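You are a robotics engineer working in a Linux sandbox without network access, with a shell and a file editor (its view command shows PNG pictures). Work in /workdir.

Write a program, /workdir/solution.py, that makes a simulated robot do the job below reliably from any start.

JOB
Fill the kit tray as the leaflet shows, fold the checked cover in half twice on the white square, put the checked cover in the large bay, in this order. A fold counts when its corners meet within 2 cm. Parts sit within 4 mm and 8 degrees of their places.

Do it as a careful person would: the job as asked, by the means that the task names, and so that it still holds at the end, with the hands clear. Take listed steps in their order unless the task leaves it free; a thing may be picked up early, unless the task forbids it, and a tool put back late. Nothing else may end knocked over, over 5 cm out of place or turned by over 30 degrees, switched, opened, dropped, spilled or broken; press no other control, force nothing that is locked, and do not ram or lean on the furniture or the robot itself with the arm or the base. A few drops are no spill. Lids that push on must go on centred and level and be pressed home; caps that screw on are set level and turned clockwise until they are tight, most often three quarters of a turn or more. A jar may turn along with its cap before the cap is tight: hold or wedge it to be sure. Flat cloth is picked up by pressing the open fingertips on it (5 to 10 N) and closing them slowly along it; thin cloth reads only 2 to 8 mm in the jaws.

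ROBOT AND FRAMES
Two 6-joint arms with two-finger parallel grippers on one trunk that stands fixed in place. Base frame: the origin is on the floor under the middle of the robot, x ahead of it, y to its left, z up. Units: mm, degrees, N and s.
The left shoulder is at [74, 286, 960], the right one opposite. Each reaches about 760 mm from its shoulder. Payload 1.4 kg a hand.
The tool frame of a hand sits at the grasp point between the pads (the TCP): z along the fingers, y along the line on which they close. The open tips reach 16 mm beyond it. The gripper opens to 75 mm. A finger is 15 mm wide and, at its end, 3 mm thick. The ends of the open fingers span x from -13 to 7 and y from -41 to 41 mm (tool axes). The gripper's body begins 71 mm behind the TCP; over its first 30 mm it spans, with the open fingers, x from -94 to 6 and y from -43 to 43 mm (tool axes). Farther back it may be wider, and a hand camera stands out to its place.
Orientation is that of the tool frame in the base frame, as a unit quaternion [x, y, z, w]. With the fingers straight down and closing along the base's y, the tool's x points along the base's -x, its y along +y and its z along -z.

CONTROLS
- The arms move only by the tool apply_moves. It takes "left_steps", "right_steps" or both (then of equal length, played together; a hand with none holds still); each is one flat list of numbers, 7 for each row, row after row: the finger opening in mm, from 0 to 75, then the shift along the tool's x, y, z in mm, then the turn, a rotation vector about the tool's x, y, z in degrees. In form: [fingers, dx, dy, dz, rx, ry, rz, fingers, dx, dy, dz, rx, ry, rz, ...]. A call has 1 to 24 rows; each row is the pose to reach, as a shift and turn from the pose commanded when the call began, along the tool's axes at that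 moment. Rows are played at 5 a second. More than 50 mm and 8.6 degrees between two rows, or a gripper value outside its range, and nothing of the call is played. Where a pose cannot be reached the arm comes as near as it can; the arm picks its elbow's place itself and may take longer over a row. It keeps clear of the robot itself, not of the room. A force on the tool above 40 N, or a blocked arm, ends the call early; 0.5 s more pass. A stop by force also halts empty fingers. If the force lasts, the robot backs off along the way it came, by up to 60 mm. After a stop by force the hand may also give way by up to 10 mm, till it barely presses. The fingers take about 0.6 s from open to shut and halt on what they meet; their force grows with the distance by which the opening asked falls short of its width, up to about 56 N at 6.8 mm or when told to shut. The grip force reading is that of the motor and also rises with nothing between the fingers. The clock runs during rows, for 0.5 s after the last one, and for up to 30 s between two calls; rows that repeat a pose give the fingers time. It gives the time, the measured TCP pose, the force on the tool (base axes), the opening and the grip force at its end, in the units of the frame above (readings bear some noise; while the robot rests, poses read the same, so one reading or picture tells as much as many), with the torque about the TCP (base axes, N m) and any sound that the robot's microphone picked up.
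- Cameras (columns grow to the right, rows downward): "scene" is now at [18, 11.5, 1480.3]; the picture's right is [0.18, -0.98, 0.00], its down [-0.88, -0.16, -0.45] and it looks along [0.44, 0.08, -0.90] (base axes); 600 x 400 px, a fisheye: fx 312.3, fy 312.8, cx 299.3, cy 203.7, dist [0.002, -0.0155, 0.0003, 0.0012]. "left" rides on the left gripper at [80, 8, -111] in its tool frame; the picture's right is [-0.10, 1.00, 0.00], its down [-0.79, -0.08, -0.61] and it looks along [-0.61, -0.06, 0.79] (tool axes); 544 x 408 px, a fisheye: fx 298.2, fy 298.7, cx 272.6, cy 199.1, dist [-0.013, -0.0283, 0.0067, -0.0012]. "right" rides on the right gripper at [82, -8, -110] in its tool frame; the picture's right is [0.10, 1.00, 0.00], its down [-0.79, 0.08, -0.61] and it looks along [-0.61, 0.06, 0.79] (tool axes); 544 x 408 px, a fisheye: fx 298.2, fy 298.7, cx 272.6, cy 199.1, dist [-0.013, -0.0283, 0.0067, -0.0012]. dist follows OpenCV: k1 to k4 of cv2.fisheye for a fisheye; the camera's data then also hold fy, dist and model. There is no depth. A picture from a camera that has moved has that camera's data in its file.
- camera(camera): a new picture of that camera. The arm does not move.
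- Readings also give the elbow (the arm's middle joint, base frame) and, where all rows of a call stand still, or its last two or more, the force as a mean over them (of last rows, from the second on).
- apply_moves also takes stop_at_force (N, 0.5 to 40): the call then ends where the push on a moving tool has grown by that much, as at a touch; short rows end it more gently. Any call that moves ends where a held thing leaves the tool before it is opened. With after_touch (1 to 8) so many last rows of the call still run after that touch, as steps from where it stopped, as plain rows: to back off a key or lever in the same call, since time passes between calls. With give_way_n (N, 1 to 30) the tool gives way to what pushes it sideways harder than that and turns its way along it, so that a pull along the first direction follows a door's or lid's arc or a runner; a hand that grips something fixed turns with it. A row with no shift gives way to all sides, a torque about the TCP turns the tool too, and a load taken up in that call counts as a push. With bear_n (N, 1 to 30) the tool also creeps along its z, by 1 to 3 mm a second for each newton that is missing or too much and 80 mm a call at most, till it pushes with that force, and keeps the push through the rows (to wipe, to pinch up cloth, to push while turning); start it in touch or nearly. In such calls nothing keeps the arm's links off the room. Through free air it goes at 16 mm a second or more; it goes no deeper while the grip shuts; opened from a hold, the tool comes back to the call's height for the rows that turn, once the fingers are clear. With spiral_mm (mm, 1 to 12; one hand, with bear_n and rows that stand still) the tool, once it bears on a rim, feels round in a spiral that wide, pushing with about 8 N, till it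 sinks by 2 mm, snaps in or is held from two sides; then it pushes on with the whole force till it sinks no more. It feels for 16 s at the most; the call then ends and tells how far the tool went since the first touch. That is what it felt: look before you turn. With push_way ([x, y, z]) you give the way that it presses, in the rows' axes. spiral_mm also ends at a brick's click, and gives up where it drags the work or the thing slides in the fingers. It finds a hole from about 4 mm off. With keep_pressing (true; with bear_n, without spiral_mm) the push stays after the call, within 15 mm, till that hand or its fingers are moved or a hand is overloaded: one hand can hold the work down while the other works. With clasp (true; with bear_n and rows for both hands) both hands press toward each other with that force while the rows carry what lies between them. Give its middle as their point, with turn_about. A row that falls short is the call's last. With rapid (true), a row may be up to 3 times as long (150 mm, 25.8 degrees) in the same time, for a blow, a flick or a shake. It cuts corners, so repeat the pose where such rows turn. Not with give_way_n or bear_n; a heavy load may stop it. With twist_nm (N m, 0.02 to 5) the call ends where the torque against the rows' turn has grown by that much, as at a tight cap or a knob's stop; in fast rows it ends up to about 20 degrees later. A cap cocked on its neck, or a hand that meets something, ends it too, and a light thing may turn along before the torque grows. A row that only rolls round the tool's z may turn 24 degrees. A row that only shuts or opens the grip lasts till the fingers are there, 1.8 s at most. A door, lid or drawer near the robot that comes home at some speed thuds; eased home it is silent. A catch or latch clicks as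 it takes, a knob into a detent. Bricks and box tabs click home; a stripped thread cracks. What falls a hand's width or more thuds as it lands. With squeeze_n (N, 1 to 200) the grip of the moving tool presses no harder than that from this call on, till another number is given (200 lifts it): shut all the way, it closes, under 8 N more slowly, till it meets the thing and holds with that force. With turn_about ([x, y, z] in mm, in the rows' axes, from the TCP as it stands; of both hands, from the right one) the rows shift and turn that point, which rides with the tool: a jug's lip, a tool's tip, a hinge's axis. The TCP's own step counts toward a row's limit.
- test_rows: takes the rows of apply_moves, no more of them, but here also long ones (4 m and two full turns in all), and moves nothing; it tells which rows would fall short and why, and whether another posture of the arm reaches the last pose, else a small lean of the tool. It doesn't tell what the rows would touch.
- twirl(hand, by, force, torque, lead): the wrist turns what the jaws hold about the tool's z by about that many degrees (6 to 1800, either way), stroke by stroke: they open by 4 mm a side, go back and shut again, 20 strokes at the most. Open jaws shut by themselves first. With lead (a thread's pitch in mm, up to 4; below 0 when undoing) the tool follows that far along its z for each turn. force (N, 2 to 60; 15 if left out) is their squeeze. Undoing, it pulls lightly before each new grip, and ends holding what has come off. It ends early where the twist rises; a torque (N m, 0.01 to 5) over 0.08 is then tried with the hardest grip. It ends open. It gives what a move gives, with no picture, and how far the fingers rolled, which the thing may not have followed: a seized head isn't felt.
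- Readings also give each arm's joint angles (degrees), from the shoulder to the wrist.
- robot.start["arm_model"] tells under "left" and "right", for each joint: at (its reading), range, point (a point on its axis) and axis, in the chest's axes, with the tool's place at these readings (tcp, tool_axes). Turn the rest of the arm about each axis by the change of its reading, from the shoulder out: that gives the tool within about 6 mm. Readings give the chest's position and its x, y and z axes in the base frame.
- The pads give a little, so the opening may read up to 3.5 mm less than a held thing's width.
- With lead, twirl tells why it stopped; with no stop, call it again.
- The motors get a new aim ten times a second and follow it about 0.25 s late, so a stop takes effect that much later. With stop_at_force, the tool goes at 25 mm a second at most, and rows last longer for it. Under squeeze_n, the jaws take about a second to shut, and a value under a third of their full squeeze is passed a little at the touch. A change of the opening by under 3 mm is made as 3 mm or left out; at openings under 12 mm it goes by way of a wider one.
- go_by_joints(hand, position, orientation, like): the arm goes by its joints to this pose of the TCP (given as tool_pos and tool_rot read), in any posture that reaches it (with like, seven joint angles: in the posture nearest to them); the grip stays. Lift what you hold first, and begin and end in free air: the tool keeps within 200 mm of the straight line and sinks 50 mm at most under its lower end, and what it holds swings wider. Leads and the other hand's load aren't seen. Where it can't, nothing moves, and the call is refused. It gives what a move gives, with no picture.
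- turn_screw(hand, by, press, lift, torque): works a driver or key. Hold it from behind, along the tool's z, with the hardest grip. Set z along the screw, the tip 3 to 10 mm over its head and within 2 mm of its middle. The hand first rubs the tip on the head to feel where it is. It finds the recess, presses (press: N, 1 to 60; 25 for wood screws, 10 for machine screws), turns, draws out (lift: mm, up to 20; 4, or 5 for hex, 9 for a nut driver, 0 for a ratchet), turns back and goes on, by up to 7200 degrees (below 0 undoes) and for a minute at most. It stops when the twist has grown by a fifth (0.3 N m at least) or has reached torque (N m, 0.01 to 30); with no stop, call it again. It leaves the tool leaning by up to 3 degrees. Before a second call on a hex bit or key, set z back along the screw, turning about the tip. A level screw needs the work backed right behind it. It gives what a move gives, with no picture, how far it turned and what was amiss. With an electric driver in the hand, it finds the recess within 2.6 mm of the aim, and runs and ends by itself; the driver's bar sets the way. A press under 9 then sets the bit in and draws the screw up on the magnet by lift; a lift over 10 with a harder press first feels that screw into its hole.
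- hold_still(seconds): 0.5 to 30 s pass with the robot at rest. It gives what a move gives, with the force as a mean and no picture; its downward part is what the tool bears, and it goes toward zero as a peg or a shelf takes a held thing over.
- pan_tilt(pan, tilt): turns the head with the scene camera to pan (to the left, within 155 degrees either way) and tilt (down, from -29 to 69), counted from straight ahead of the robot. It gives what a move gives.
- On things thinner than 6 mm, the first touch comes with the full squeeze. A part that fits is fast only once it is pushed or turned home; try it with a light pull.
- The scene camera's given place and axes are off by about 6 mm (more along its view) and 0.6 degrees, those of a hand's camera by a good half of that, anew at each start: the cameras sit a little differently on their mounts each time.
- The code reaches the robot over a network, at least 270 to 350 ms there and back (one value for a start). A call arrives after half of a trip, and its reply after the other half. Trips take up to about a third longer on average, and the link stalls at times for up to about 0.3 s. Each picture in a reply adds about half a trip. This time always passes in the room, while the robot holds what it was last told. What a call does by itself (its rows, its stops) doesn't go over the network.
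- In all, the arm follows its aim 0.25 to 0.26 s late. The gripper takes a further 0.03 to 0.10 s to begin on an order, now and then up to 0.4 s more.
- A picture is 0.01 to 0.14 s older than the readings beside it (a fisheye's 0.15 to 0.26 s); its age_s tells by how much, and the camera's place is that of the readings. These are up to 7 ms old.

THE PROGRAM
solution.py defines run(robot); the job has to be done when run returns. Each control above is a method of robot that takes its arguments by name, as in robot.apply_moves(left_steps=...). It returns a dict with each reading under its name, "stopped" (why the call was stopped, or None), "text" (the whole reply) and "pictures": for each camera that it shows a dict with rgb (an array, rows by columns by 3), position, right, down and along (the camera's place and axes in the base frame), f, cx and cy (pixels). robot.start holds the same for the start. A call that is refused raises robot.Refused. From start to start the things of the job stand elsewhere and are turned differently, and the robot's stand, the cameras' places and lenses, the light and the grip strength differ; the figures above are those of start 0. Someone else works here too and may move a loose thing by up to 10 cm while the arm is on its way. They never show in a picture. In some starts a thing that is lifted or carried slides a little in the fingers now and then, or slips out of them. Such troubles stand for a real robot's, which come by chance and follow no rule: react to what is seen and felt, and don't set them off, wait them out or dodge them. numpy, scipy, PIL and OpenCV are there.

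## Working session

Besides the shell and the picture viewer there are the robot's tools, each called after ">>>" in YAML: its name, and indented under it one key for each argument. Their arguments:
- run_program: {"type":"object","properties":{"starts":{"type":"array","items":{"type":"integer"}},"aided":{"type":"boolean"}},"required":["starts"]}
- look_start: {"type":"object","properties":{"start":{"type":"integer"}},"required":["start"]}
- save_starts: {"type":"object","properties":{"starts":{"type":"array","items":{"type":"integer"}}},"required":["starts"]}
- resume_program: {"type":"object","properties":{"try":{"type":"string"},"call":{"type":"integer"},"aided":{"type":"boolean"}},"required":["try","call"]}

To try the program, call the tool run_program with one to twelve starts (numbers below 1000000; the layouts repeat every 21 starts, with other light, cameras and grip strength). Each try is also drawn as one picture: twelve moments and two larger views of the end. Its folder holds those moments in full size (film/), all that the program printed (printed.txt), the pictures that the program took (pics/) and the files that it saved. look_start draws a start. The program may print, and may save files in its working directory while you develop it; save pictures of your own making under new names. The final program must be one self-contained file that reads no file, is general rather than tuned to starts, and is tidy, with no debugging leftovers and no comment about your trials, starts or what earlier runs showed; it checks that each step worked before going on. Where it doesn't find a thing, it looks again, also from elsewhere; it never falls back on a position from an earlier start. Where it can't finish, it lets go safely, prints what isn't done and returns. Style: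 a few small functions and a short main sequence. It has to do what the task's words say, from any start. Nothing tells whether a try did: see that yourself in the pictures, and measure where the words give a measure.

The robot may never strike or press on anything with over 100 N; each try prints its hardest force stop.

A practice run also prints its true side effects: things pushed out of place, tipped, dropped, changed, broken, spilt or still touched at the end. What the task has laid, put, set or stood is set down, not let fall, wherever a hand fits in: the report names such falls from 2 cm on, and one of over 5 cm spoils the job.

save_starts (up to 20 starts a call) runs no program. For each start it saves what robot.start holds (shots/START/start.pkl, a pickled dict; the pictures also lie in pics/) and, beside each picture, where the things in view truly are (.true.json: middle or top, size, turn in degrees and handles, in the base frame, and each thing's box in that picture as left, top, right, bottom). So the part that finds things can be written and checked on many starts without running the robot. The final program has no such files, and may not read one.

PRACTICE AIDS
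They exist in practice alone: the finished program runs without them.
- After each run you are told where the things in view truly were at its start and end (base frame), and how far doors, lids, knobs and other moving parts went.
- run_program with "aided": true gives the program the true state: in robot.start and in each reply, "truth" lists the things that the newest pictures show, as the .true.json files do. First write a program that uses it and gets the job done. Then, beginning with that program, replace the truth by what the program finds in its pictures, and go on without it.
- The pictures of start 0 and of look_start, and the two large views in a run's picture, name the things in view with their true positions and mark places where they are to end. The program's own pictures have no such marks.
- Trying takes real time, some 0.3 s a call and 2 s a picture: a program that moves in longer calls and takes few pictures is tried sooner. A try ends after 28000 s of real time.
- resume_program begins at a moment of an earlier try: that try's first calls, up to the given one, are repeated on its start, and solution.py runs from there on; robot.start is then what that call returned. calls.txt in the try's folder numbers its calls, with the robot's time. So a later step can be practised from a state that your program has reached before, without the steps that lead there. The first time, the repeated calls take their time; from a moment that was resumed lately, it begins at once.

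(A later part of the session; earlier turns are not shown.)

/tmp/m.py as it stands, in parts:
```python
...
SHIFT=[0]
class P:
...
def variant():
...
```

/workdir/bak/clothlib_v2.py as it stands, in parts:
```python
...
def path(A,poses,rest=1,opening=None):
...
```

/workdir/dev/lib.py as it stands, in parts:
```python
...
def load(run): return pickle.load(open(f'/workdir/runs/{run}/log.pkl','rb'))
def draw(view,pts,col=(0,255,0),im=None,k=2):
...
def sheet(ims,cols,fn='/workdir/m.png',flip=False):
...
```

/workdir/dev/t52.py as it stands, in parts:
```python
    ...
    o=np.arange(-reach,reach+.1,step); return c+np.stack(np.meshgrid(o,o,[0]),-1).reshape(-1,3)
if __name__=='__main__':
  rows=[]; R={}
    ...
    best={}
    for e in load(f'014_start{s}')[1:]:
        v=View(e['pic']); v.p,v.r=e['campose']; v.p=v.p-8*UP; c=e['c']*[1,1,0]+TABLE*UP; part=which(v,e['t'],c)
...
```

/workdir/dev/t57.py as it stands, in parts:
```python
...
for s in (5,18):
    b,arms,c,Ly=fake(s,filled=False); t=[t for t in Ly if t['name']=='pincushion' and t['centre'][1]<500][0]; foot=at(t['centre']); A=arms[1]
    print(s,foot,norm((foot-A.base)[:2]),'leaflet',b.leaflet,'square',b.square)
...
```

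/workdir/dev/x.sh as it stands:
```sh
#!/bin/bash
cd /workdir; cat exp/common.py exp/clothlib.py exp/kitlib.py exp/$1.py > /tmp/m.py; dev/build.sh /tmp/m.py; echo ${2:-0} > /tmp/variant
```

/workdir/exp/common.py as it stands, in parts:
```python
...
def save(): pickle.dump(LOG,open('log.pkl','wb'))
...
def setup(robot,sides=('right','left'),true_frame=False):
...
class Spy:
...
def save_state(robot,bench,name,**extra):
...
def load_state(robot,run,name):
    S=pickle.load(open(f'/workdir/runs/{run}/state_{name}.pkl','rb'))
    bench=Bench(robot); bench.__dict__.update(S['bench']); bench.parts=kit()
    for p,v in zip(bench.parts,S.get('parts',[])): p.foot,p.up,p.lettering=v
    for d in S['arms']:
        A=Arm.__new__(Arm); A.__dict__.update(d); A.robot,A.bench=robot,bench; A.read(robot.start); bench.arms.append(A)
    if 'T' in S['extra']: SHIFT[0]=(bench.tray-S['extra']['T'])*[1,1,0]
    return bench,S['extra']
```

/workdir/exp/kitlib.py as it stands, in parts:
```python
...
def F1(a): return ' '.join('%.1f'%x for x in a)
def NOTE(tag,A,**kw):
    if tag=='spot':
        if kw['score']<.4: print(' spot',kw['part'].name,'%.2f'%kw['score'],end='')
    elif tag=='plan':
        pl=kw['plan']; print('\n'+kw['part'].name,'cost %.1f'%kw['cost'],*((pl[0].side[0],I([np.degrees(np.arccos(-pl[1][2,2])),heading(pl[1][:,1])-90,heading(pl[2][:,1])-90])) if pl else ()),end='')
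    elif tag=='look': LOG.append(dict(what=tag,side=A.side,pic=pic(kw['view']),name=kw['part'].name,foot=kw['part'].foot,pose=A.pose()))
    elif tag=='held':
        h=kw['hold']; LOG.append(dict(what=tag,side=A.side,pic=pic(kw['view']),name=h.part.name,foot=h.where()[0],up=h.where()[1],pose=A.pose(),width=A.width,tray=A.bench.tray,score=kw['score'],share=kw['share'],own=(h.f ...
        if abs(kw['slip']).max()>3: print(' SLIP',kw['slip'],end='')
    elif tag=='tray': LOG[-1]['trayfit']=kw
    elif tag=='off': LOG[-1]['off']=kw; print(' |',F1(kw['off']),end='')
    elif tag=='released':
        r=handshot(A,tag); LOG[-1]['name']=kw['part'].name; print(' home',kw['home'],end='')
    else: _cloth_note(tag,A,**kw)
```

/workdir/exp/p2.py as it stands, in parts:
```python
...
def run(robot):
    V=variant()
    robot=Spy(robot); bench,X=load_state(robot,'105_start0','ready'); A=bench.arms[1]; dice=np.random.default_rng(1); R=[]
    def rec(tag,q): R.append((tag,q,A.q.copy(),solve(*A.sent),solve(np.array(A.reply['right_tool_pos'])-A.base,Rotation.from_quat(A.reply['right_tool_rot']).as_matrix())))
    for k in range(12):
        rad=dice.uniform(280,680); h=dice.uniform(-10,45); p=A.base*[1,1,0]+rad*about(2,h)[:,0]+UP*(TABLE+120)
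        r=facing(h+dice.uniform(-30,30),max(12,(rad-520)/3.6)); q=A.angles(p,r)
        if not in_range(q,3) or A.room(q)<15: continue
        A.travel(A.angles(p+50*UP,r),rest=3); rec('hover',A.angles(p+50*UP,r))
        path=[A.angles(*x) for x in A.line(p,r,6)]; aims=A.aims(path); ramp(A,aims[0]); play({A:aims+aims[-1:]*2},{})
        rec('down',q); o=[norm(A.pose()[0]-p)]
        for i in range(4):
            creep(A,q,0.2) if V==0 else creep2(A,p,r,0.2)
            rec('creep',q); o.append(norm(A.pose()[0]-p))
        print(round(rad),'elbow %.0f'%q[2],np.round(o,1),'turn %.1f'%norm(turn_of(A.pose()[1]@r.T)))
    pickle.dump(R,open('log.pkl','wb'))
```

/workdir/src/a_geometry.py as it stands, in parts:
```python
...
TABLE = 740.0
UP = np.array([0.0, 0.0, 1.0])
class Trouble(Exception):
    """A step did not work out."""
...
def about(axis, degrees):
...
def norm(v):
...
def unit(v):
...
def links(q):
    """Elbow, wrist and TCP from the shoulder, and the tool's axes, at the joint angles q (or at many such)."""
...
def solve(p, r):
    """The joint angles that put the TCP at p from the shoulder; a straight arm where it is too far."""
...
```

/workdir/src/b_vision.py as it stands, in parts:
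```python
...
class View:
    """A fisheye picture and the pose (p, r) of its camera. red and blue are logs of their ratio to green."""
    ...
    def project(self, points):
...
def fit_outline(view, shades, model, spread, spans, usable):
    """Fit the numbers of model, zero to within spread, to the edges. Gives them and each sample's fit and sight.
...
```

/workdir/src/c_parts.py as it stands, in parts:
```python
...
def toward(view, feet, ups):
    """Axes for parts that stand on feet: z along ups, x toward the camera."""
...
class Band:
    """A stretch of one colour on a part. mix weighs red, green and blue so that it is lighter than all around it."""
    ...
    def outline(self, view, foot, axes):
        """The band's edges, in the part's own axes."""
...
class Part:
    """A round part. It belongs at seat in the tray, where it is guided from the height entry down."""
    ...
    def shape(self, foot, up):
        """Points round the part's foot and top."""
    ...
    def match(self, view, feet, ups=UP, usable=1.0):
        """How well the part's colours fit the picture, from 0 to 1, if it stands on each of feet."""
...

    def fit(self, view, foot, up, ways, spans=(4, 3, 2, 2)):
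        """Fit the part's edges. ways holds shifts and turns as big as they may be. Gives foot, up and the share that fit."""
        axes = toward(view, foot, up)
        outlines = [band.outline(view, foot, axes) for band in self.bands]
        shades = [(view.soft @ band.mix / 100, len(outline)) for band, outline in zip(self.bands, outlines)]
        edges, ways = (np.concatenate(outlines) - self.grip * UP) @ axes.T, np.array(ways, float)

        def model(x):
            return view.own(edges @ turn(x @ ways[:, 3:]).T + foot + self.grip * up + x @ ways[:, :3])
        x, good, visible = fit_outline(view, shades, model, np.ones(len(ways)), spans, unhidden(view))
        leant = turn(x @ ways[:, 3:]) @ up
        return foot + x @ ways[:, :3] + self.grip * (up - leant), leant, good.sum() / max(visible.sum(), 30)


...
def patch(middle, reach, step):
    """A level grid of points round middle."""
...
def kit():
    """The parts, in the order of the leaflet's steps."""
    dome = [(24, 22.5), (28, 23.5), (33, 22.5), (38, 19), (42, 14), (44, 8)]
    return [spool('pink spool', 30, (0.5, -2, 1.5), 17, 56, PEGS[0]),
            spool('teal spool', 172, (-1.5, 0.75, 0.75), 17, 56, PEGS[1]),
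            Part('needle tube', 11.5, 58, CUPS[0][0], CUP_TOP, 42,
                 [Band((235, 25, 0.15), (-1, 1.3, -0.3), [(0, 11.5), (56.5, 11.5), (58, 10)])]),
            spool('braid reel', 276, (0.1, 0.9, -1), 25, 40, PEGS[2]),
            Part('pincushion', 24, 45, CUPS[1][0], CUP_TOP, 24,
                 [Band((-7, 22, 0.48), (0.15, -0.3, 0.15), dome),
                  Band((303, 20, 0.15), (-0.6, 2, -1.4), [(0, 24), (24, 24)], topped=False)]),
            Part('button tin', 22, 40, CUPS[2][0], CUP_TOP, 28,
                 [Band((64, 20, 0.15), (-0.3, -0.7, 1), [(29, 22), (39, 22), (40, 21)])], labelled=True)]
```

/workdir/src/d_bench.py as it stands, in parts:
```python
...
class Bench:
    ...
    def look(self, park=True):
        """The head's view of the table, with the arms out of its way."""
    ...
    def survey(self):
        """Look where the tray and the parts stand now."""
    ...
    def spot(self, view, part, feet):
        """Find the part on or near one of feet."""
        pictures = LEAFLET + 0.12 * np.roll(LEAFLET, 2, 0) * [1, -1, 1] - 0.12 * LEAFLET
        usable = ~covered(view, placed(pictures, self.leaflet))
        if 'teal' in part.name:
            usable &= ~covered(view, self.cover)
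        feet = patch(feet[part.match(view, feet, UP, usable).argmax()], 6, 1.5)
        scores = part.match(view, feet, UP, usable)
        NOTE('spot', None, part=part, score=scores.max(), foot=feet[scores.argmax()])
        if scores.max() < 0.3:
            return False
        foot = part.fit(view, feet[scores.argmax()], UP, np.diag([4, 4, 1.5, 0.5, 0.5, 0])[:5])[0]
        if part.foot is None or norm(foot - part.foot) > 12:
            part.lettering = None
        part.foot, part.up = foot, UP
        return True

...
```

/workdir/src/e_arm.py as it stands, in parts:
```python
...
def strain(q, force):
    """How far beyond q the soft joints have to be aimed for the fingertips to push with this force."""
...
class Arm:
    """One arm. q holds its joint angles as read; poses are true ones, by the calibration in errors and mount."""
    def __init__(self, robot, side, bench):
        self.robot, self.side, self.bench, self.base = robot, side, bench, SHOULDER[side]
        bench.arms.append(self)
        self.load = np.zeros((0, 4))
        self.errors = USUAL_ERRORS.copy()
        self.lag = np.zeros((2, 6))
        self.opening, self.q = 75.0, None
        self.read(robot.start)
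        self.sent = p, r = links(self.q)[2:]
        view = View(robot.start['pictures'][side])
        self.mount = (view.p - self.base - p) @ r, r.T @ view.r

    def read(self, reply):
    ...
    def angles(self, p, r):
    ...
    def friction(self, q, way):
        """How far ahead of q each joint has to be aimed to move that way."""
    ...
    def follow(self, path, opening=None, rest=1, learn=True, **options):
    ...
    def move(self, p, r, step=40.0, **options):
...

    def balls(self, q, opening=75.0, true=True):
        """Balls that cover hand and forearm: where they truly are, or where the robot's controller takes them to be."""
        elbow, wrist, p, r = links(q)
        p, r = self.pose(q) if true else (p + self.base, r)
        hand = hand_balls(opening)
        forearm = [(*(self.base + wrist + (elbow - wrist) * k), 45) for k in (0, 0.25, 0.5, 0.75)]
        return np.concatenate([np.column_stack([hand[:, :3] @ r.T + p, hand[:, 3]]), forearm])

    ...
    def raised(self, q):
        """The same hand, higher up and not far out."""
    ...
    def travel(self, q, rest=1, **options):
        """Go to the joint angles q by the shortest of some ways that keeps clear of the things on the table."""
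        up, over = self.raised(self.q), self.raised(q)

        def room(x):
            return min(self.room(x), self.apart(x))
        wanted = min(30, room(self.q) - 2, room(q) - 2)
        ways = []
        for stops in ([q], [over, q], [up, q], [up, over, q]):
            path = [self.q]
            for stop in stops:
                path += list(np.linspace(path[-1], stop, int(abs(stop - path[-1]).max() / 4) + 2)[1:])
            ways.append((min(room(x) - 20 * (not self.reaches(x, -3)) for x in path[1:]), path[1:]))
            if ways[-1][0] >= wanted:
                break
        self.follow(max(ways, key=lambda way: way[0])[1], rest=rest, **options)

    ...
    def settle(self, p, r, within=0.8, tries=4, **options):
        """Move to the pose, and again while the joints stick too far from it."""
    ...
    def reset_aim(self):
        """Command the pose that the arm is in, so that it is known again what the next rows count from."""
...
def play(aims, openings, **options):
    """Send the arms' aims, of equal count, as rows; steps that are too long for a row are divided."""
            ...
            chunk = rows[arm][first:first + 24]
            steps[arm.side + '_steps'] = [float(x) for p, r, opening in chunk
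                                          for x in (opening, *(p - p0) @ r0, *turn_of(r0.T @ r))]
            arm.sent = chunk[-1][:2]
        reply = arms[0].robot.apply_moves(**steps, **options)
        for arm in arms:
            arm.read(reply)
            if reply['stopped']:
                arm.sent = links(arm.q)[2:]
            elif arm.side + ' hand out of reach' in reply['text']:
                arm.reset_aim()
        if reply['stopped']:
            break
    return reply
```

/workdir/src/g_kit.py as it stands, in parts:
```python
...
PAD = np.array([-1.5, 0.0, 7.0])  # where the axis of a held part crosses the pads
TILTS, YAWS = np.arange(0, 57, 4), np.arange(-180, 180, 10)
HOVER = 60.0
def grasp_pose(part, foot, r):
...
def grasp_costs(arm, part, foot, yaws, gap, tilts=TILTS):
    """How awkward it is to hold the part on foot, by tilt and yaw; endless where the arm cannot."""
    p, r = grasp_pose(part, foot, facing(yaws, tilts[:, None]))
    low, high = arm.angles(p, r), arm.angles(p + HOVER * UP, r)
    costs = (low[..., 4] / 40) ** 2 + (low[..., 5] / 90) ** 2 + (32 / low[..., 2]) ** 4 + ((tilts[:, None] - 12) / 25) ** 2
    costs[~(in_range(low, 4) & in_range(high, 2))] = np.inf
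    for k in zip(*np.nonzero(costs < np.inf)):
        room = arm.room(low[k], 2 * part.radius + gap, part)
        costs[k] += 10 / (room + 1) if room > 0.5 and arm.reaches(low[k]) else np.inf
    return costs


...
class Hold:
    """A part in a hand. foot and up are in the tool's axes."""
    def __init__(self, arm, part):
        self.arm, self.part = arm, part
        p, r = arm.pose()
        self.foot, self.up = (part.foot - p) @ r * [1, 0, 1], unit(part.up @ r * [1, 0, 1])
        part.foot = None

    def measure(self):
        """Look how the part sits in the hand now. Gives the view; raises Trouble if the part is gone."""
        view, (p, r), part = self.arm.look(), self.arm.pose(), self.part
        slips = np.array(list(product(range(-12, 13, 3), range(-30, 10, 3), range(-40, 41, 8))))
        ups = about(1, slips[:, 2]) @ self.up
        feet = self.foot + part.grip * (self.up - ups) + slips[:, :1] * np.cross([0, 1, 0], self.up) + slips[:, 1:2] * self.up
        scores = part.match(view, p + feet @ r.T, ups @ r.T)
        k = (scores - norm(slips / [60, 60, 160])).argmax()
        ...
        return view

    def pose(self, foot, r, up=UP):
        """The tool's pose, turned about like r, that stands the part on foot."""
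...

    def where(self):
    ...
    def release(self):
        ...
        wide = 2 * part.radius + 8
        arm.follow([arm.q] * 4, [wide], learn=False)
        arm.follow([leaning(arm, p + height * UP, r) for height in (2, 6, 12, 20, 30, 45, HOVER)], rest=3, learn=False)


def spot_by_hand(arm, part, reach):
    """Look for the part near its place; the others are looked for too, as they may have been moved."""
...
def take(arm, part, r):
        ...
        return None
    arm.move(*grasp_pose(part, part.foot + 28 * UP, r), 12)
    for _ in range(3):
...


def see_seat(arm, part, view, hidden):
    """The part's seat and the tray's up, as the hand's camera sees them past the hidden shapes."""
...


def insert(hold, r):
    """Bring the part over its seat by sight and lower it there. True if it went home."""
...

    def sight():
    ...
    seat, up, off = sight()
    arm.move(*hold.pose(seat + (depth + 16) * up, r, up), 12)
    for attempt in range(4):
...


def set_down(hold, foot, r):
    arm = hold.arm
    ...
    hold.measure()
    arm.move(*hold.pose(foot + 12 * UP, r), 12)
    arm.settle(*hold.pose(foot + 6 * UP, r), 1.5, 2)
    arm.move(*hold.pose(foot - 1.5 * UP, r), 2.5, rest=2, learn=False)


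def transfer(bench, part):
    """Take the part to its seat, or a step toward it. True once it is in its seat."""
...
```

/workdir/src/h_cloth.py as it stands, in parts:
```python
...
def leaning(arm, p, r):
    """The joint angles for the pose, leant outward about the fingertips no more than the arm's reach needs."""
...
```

```bash
cd /workdir && python3 - <<'E'
import pickle,numpy as np
np.set_printoptions(precision=2,suppress=True,linewidth=200,formatter={'float':lambda x:'%5.2f'%x})
for run,idx in(('107_start0',[0,1,4,6,8]),('108_start0',[3,4])):
  R=pickle.load(open(f'runs/{run}/log.pkl','rb'))
  for k in idx:
    for i in range(6*k+1,6*k+6):
        tag,q,got,aim,mot=R[i]; print('err',(got-q)[:5],'pull',(aim-mot)[:5],*(('daim',(aim-R[i-1][3])[:4],'moved',(mot-R[i-1][4])[:4]) if tag=='creep' else ()))
    print()
E
```

```text
err [ 0.29 -0.41  0.08  0.04  0.00] pull [-0.40  1.56  0.72 -0.82  0.85]
err [-0.04  0.24  0.14 -0.06  0.15] pull [-0.37  1.31 -0.63 -0.76  0.71] daim [-0.29  0.41 -1.29 -0.04] moved [-0.32  0.65  0.06 -0.10]
err [-0.04  0.27 -0.48  0.36  0.01] pull [ 0.11 -1.83 -0.12  0.05 -0.80] daim [ 0.72 -3.12 -0.14  1.29] moved [ 0.24  0.03 -0.65  0.48]
err [-0.01  0.24 -0.37  0.33 -0.06] pull [ 0.08 -1.97  0.97 -0.91 -0.74] daim [ 0.04 -0.27  1.23 -1.05] moved [ 0.07 -0.14  0.14 -0.09]
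err [-0.01  0.16  0.11  0.05  0.05] pull [ 0.17 -2.13  0.86 -0.96  0.61] daim [ 0.00 -0.24  0.37 -0.33] moved [-0.09 -0.08  0.48 -0.27]

err [-0.07  0.27 -1.52  0.83 -0.09] pull [ 0.12 -2.38  2.32 -1.61  0.06]
err [-0.07 -1.60  1.97 -1.60 -0.06] pull [ 0.20 -0.71  0.36 -0.01  0.70] daim [ 0.10 -0.27  1.52 -0.83] moved [ 0.02 -1.94  3.49 -2.43]
err [-0.07 -0.17 -0.69 -0.41  0.07] pull [ 0.22  1.19 -0.08  0.50  0.63] daim [ 0.07  3.43 -3.13  1.76] moved [ 0.06  1.53 -2.69  1.25]
err [-0.07  0.76  0.91  0.25 -0.10] pull [ 0.26  0.43 -0.31  0.25 -0.70] daim [ 0.07  0.17  1.41  0.41] moved [ 0.03  0.93  1.63  0.67]
err [-0.05  0.37 -3.21  0.70  0.04] pull [ 0.30 -2.20  2.44 -1.34  0.59] daim [ 0.07 -3.13 -1.41 -1.14] moved [ 0.03 -0.49 -4.15  0.44]

err [-0.11 -0.46  0.07 -0.19 -0.07] pull [ 0.17  1.50  0.59 -0.59 -0.82]
err [-0.11  0.08  0.07 -0.18  0.05] pull [ 0.30  1.42 -0.75  0.47  0.51] daim [ 0.13  0.46 -1.37  1.14] moved [-0.00  0.54 -0.03  0.07]
err [-0.11  0.04 -0.43  0.12 -0.03] pull [ 0.39 -1.20 -0.32  0.35 -0.66] daim [ 0.11 -2.77 -0.07  0.18] moved [ 0.02 -0.15 -0.51  0.30]
err [ 0.00  0.04 -0.31  0.26 -0.09] pull [ 0.35 -1.31  0.78 -0.90 -0.61] daim [ 0.11 -0.04  1.24 -1.12] moved [ 0.15  0.07  0.15  0.14]
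err [ 0.00  0.01  0.16 -0.05  0.04] pull [ 0.34 -1.24  0.62 -0.79  0.53] daim [-0.00 -0.04  0.31 -0.26] moved [ 0.00 -0.10  0.47 -0.37]

err [ 0.10 -0.40  0.43 -0.19 -0.00] pull [-0.14  1.24  0.28 -0.59  0.84]
err [ 0.06  0.16  0.34 -0.10  0.01] pull [-0.20  1.08 -0.74  0.15  0.78] daim [-0.10  0.40 -1.14  0.88] moved [-0.04  0.56 -0.12  0.15]
err [-0.02  0.11  0.15  0.03  0.15] pull [-0.18 -1.12 -0.89  0.12  0.63] daim [-0.06 -2.36 -0.34  0.10] moved [-0.08 -0.16 -0.19  0.13]
err [-0.02  0.02  0.16 -0.01 -0.07] pull [-0.24 -1.14 -1.08  0.21 -0.62] daim [ 0.00 -0.11 -0.15  0.00] moved [ 0.05 -0.10  0.04 -0.09]
err [-0.02 -0.02 -0.27 -0.07  0.08] pull [-0.21 -1.10 -0.78  0.27  0.50] daim [-0.00 -0.00 -0.16  0.00] moved [-0.02 -0.04 -0.46 -0.06]

err [ 0.29  0.20 -0.11  0.06  0.02] pull [-0.47  0.97  0.86 -0.85 -0.04]
err [ 0.12  0.17  0.35 -0.27  0.02] pull [-0.59 -1.34  0.50 -0.57 -0.00] daim [-0.29 -2.44  0.11 -0.06] moved [-0.17 -0.13  0.47 -0.34]
err [-0.20  0.11  0.15 -0.19 -0.10] pull [-0.39 -1.45 -0.86  0.69  0.11] daim [-0.12 -0.17 -1.60  1.40] moved [-0.33 -0.06 -0.24  0.14]
err [-0.20  0.11 -0.11  0.12 -0.03] pull [ 0.39 -1.57 -0.75  0.57  0.60] daim [ 1.06 -0.11 -0.15  0.19] moved [ 0.28  0.01 -0.26  0.31]
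err [-0.15  0.01 -0.14  0.15  0.02] pull [ 0.53 -1.57  0.71 -0.79  0.55] daim [ 0.20 -0.11  1.44 -1.33] moved [ 0.06 -0.11 -0.02  0.02]

err [-0.04 -1.18  0.98 -1.84 -0.94] pull [ 0.26  2.75 -0.50  1.26  2.03]
err [-0.03 -0.50  1.17 -1.98 -0.26] pull [ 0.28  2.62 -0.69  2.17  2.30] daim [ 0.03  0.55  0.00  0.77] moved [ 0.01  0.68  0.19 -0.15]
err [-0.03 -0.09  1.15 -1.02  0.27] pull [ 0.31  2.70 -2.08  3.14  2.02] daim [ 0.03  0.50 -1.43  1.99] moved [-0.01  0.42 -0.05  1.02]
err [-0.02  0.39 -0.38  0.62 -0.67] pull [ 0.32  2.30 -1.69  2.52  0.20] daim [ 0.03  0.08 -1.14  1.02] moved [ 0.01  0.48 -1.53  1.64]
err [-0.01  0.39 -0.39  0.62 -0.67] pull [ 0.31  2.32 -1.92  2.57  1.63] daim [ 0.00 -0.00 -0.24  0.04] moved [ 0.01 -0.02 -0.01 -0.01]

err [-0.37 -0.93  0.34 -1.38  0.81] pull [ 0.68  2.93  0.14  0.81 -1.48]
err [-0.09 -0.10  0.84 -1.38  0.02] pull [ 0.68  2.81 -0.36  2.42 -1.51] daim [ 0.36  0.71  0.00  1.67] moved [ 0.37  0.83  0.50  0.06]
err [ 0.07 -0.04  0.72 -0.48 -0.33] pull [ 0.60  2.85 -1.95  2.89 -1.18] daim [ 0.09  0.09 -1.75  1.38] moved [ 0.17  0.06 -0.16  0.91]
err [ 0.20 -0.04 -0.32  0.49 -0.35] pull [ 0.52  2.92 -1.62  2.40 -1.16] daim [ 0.04  0.03 -0.71  0.47] moved [ 0.13 -0.04 -1.04  0.97]
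err [ 0.23  0.07 -0.32  0.49 -0.35] pull [ 0.49  3.09 -1.80  2.45 -1.33] daim [ 0.00  0.32 -0.16  0.00] moved [ 0.03  0.15  0.02 -0.06]
```

```bash
cd /workdir && rm -f m.png; cat > dev/t60.py <<'E'
import sys,os; sys.path.insert(0,'dev')
from t52 import *
part=kit()[4]; ims=[]; sh=[]
V=[(View(e['pic']),e['foot']*[1,1,0]+TABLE*UP) for run in('105_start0','105_start3') for e in load(run) if e.get('what')=='look' and e['name']=='pincushion'][1:5]
for s in (5,11):
    e=[e for e in load(f'014_start{s}')[1:] if e['t']['name']=='pincushion'][-1]; v=View(e['pic']); v.p,v.r=e['campose']; v.p=v.p-8*UP; V.append((v,e['c']*[1,1,0]+TABLE*UP))
for v,c in V:
    g=patch(c,21,1.5); f=g[part.match(v,g).argmax()]; f0=f
    f,up,share=part.fit(v,f,UP,np.diag([4,4,1,.3,.3,0])[:5]); print((f-f0).round(1),round(share,2))
    ax=toward(v,f,up); o=np.concatenate([b.outline(v,f,ax) for b in part.bands])[::2,0]@ax.T+f
    u=(v.project(f+UP*22)*2.5).astype(int); cut=lambda im:np.pad(im,((200,200),(200,200),(0,0)))[u[1]+40:u[1]+360,u[0]+50:u[0]+350][::-1,::-1]
    ims.append(cut(draw(v,v.project(o),k=2.5)))
    s=v.soft@part.bands[1].mix; sh.append(cut(cv2.resize(np.repeat(np.clip(s*2+100,0,255).astype(np.uint8)[...,None],3,2),None,fx=2.5,fy=2.5)))
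sheet(ims+sh,6)
E
python3 dev/t60.py
```

```text
[ 0.7 -0.8 -0.1] 0.12
[ 0.6 -0.4  0.2] 0.16
[ 0.5 -0.3  0.2] 0.13
[-0.   0.4  0. ] 0.17
[ 0.5 -1.2  0. ] 0.05
[0.3 0.8 0.5] 0.23
```

View /workdir/m.png

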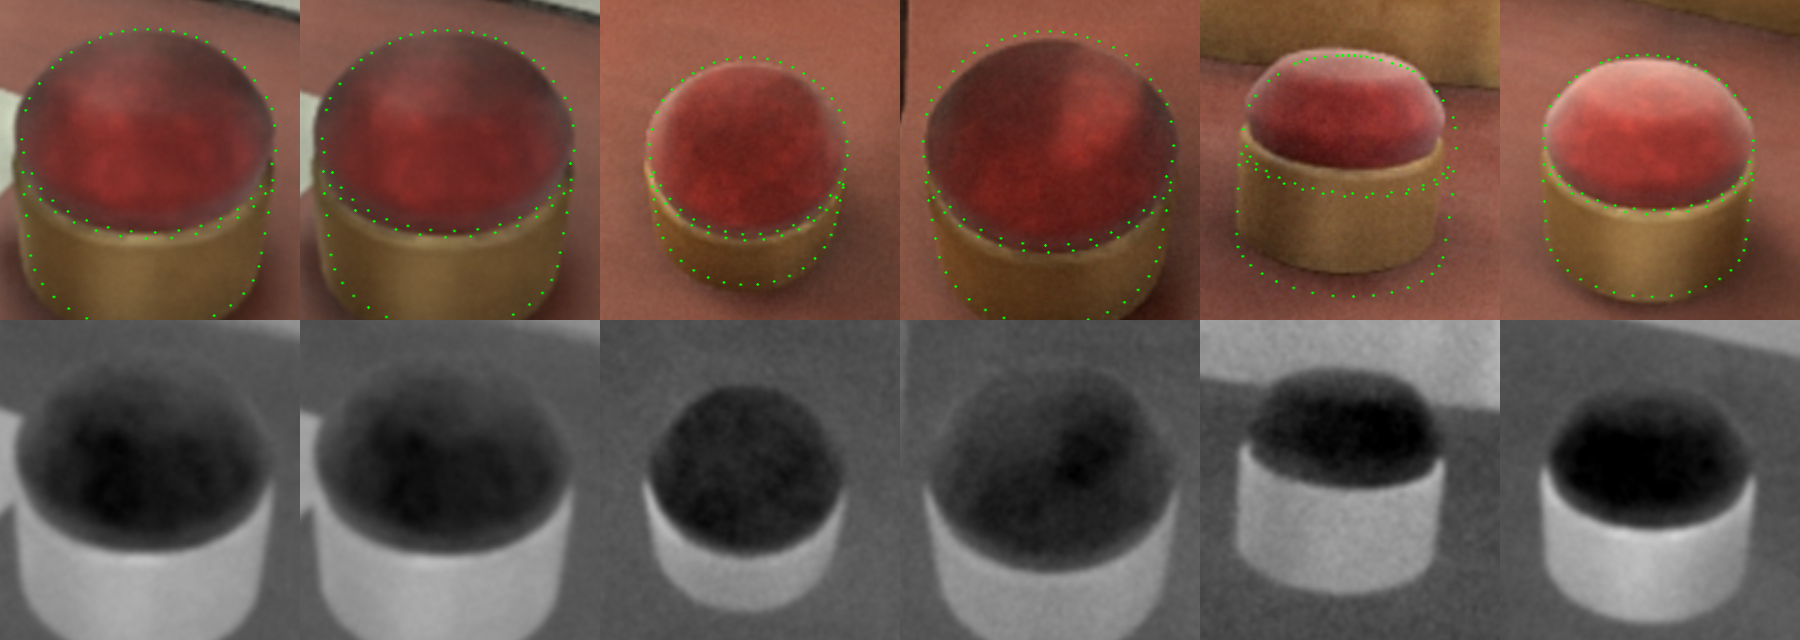

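```bash
cd /workdir && cat > dev/t61.py <<'E'
import sys,os; sys.path.insert(0,'dev')
from t52 import *
def views(name,runs):
    return [(View(e['pic']),e['foot']*[1,1,0]+TABLE*UP) for run in runs for e in load(run) if e.get('what')=='look' and e['name']==name]
def test(part,finder,V):
    zs,ss=[],[]
    for v,c in V:
        g=patch(c,21,1.5); f=g[finder.match(v,g).argmax()]
        f,up,share=part.fit(v,f,UP,np.diag([6,6,1,.3,.3,0])[:5],(8,6,4,3))
        for _ in range(2): f,up,share=part.fit(v,f,UP,np.diag([6,6,6,.3,.3,0])[:5],(2,1.5))
        zs.append(f[2]-TABLE); ss.append(share)
    return np.round(zs,1),np.round(np.mean(ss),2)
if __name__=='__main__':
  runs=('105_start0','105_start3')
  V=views('pincushion',runs); K=kit()
  for hb in (24,25.5,27,28.5,30):
    p=Part('x',24,45,(0,0),19,24,[Band((303,20,.15),(-.6,2,-1.4),[(0,24),(hb,24)],topped=False)]); print(hb,*test(p,K[4],V))
  V=views('needle tube',runs)
  for r,h in ((11.3,58),(11.0,58),(11.3,57),(11,57)):
    p=Part('x',r,h,(0,0),19,24,[Band((235,25,.15),(-1,1.3,-.3),[(0,r),(h-1.5,r),(h,r-1.5)])]); print(r,h,*test(p,K[2],V))
E
python3 dev/t61.py
```

```text
24 [-0.9  1.9  1.7  0.7  3.7  1.8] 0.49
25.5 [1.4 1.9 1.2 0.9 2.1 1.8] 0.53
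27 [3.4 1.9 2.4 3.6 0.8 2.5] 0.73
28.5 [ 1.5  1.4  2.   1.9 -1.1  1. ] 0.72
30 [ 1.2  2.1  2.7  0.2 -0.9  1.8] 0.68
11.3 58 [-2.2 -1.7 -2.3 -0.9 -1.2] 1.0
11.0 58 [ 0.  -0.7 -0.1  0.1 -0.1] 0.99
11.3 57 [-0.2 -0.1 -0.4  0.8  0.5] 0.97
11 57 [2.  0.9 1.9 1.8 1.6] 0.99
```

```bash
cd /workdir && python3 - <<'E'
s=open('src/c_parts.py').read()
s=s.replace("[(24, 22.5), (28, 23.5), (33, 22.5), (38, 19), (42, 14), (44, 8)]","[(28, 22.8), (31, 23.3), (35, 22.4), (39, 20), (43, 15), (45, 8)]")
s=s.replace("[(0, 24), (24, 24)]","[(0, 24), (27, 24), (28, 23)]")
s=s.replace("Part('needle tube', 11.5, 58,","Part('needle tube', 11.3, 58,").replace("[(0, 11.5), (56.5, 11.5), (58, 10)]","[(0, 11.15), (56, 11.15), (57.5, 9.7)]")
s=s.replace("Gives foot, up and the share that fit.","Gives foot, up and the count that fit.")
s=s.replace("x, good, visible = fit_outline(view, shades, model, np.ones","x, good, _ = fit_outline(view, shades, model, np.ones").replace("leant, good.sum() / max(visible.sum(), 30)","leant, good.sum()")
s=s.replace("spans=(4, 3, 2, 2)","spans=(7, 5, 3, 2, 2)")
open('src/c_parts.py','w').write(s)

s=open('src/d_bench.py').read()
s=s.replace("""        foot = part.fit(view, feet[scores.argmax()], UP, np.diag([4, 4, 1.5, 0.5, 0.5, 0])[:5])[0]
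""","""        foot = feet[scores.argmax()]
        if norm(foot - view.p) < 400:
            foot = part.fit(view, foot, UP, np.diag([4, 4, 1.5, 0.3, 0.3, 0])[:5])[0]
""")
open('src/d_bench.py','w').write(s)

s=open('src/e_arm.py').read()
s=s.replace('''    def balls(self, q''','''    def nudge(self, path, opening=None, rest=2):
        """Follow a short path so that the joints which stay, or go on the same way, keep their strain."""
        aim, step = solve(*self.sent), path[-1] - self.q
        way = np.sign(step) * (abs(step) > 0.06)
        fresh = self.friction(self.q, way) - 0.1 * way
        pull = np.where(way * (aim - self.q - fresh) > -0.3, aim - self.q, fresh)
        ramp = np.linspace(aim, self.q + pull, int(abs(self.q + pull - aim).max() / 0.4) + 2)[1:]
        play({self: [*ramp, *(q + pull for q in path + path[-1:] * rest)]}, {self: opening})

    def shift(self, by, step=2.0):
        p, r = self.pose()
        qs = self.angles(p + np.linspace(0, 1, int(norm(by) / step) + 2)[:, None] * by, r)
        self.nudge(list(qs[1:] - qs[0] + self.q))

    def steer(self, point, goal, within=0.5, tries=3):
        """Bring a point of the tool over or under goal by the wrist alone, which makes the finest steps."""
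        for _ in range(tries):
            p, r = self.pose(self.q + np.eye(3, 6, 3) * [1, 1, 1, 1, 1, 0])
            misses = (p + r @ point - goal) * [1, 1, 0.2]
            if norm(misses[2, :2]) < within:
                break
            turns = np.linalg.lstsq((misses[:2] - misses[2]).T, -misses[2], rcond=None)[0]
            self.nudge([self.q + np.pad(np.clip(turns, -3, 3), (3, 1))])

    def balls(self, q''')
s=s.replace("""        up, over = self.raised(self.q), self.raised(q)
""","""        if self.unsure:
            self.reset_aim()
        up, over = self.raised(self.q), self.raised(q)
""")
s=s.replace("self.opening, self.q = 75.0, None","self.opening, self.q, self.unsure = 75.0, None, True")
s=s.replace("""        self.sent = p, r = links(self.q)[2:]
        try:""","""        self.sent = p, r = links(self.q)[2:]
        self.unsure = False
        try:""")
s=s.replace("                arm.sent = links(arm.q)[2:]\n","                arm.sent, arm.unsure = links(arm.q)[2:], True\n")
open('src/e_arm.py','w').write(s)

s=open('src/g_kit.py').read()
s=s.replace("np.arange(0, 57, 4), np.arange","np.r_[0:48:4, 48:58:2], np.arange")
s=s.replace("(32 / low[..., 2]) ** 4","(42 / low[..., 2]) ** 4")
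s=s.replace("10 / (room + 1) if room > 0.5 and","12 / (room + 2) if room > -0.5 and")
a=s.index("    def measure(self)"); b=s.index("    def pose(self, foot")
s=s[:a]+'''    def fit(self, view, foot, up, spread, spans):
        p, r = self.arm.pose()
        foot, up, count = self.part.fit(view, p + r @ foot, r @ up, np.diag(spread) @ np.kron(np.eye(2), r.T), spans)
        return (foot - p) @ r, up @ r, count

    def measure(self):
        """Look whether the part has slid in the hand. Gives the view; raises Trouble if the part is gone."""
        view, (p, r), part = self.arm.look(), self.arm.pose(), self.part
        slips = np.array(list(product(range(-12, 13, 3), range(-30, 10, 3), range(-40, 41, 8))))
        ups = about(1, slips[:, 2]) @ self.up
        feet = self.foot + part.grip * (self.up - ups) + slips[:, :1] * np.cross([0, 1, 0], self.up) + slips[:, 1:2] * self.up
        scores = part.match(view, p + feet @ r.T, ups @ r.T)
        k = (scores - norm(slips / [40, 80, 120])).argmax()
        if abs(self.arm.width - 2 * part.radius) > 8 or scores[k] < 0.15:
            raise Trouble(f'the {part.name} is not in the hand')
        kept = self.fit(view, self.foot, self.up, [0.02] * 6, (2,))[2]
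        slid = self.fit(view, feet[k], ups[k], [2, 0.5, 4, 0.3, 2.5, 0], (7, 5, 3, 2, 2))
        NOTE('held', self.arm, hold=self, view=view, slid=slid, score=scores[k], kept=kept)
        if slid[2] > 1.15 * kept + 12:
            self.foot, self.up, _ = slid
        self.arm.load = np.pad(part.shape(self.foot, self.up), ((0, 0), (0, 1)))
        return view

'''+s[b:]
s=s.replace('''        self.foot, self.up = (part.foot - p) @ r * [1, 0, 1], unit(part.up @ r * [1, 0, 1])
''','''        foot, up = (part.foot - p) @ r, unit(part.up @ r * [1, 0, 1])
        self.foot, self.up, _ = self.fit(arm.look(), foot * [1, 0, 1], up, [0.5, 0.7, 0.3, 0.3, 0.3, 0], (4, 3, 2, 2))
''')
a=s.index("    arm.move(*grasp_pose(part, part.foot + 28"); b=s.index("def see_seat")
s=s[:a]+'''    arm.move(*grasp_pose(part, part.foot + 30 * UP, r), 8, rest=3)
    arm.steer(PAD, part.foot + (part.grip + 30) * UP, 1.5)
    for _ in range(4):
        p, r = arm.pose()
        arm.shift((part.foot + part.grip * UP - p - r @ PAD) * UP, 4)
        arm.steer(PAD, part.foot + part.grip * UP, 1.0)
        spot_by_hand(arm, part, 12)
        p, r = arm.pose()
        if norm(part.foot + part.grip * UP - p - r @ PAD) < 2.5:
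            break
    play({arm: [solve(*arm.sent)] * 6}, {arm: 0.0}, squeeze_n=P.squeeze)
    hold = Hold(arm, part)
    p, r = arm.pose()
    arm.follow([leaning(arm, p + height * UP, r) for height in (2, 5, 10, 18, 30, 45, HOVER)], rest=3, learn=False)
    hold.measure()
    return hold


'''+s[b:]
a=s.index("    arm.move(*hold.pose(seat + (depth + 16)"); b=s.index("def set_down")
s=s[:a]+'''    arm.move(*hold.pose(seat + (depth + 10) * up, r, up), 7, rest=3)
    for attempt in range(4):
        for _ in range(4):
            arm.steer(hold.foot, seat + (depth + 6) * up, 0.4)
            rise = (seat + (depth + 3) * up - hold.where()[0])[2]
            if abs(rise) > 1.5:
                arm.shift(rise * up)
                arm.steer(hold.foot, seat + (depth + 3) * up, 0.4)
            seat, up, off = sight()
            if norm(off[:2]) < 0.7:
                break
        arm.shift((1 - off[2]) * up)
        seat, up, off = sight()
        if off[2] < depth / 2:
            return True
    return False


'''+s[b:]
s=s.replace('''    arm.move(*hold.pose(foot + 12 * UP, r), 12)
    arm.settle(*hold.pose(foot + 6 * UP, r), 1.5, 2)
    arm.move(*hold.pose(foot - 1.5 * UP, r), 2.5, rest=2, learn=False)
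''','''    arm.move(*hold.pose(foot + 10 * UP, r), 8, rest=3)
    arm.shift((foot - 2 * UP - hold.where()[0]) * UP)
''')
s=s.replace("        arm.follow([arm.q] * 4, [wide], learn=False)\n","        arm.follow([arm.q] * 4, wide, learn=False)\n")
open('src/g_kit.py','w').write(s)

s=open('exp/kitlib.py').read()
s=s.replace("share=kw['share'],own","kept=kw['kept'],slid=kw['slid'],own")
s=s.replace("        if abs(kw['slip']).max()>3: print(' SLIP',kw['slip'],end='')","        if kw['slid'][2]>1.15*kw['kept']+12: print(' SLIP',F1(kw['slid'][0]-h.foot),'%d>%d'%(kw['kept'],kw['slid'][2]),end='')")
s=s.replace("print(' home',kw['home'],end='')","c=[t for t in r['truth'] if t['name'].split()[-1]==kw['part'].name.split()[-1] and 'centre' in t]; c=min(c,key=lambda t:norm(t['centre']-kw['part'].foot)) if c else {}; print(' home',kw['home'],c.get('foot_top_z',[0])[0],c.get('tilt'),end='')")
open('exp/kitlib.py','w').write(s)
s=open('exp/common.py').read()
s=s.replace("A=Arm.__new__(Arm);","A=Arm.__new__(Arm); A.unsure=True;")
open('exp/common.py','w').write(s)
E
cat > exp/p3.py <<'E'
def kitloop(robot,bench):
    for part in bench.parts:
        for _ in range(3):
            try:
                bench.survey()
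                if transfer(bench,part): break
            except Trouble as e:
                print(' TROUBLE',e); 
                if any(len(A.load) for A in bench.arms): return
    bench.look(); print('\ncalls',robot.n)
def run(robot):
  try:
    robot=Spy(robot)
    if robot.start['t']>1: bench,X=load_state(robot,STATES[variant()],'ready')
    else:
        bench,arms,r,T,x=setup(robot); SHIFT[0]=(bench.tray-T)*[1,1,0]; save_state(robot,bench,'ready',T=T)
    kitloop(robot,bench)
  finally: save()
STATES=['105_start0','105_start3']
E
dev/x.sh p3; sed -i 's/\[::2,0\]/[:,0]/' dev/t60.py; rm m.png; python3 dev/t60.py
```

```text
1663 solution.py
[-0.9 -1.3 -0.5] 50
[-1.8 -1.2 -0.3] 53
[-1.4 -0.3 -0.1] 71
[-0.9  0.5 -0.3] 55
[ 3.7 -0.1  0.3] 41
[ 0.6  0.3 -0.5] 53
```

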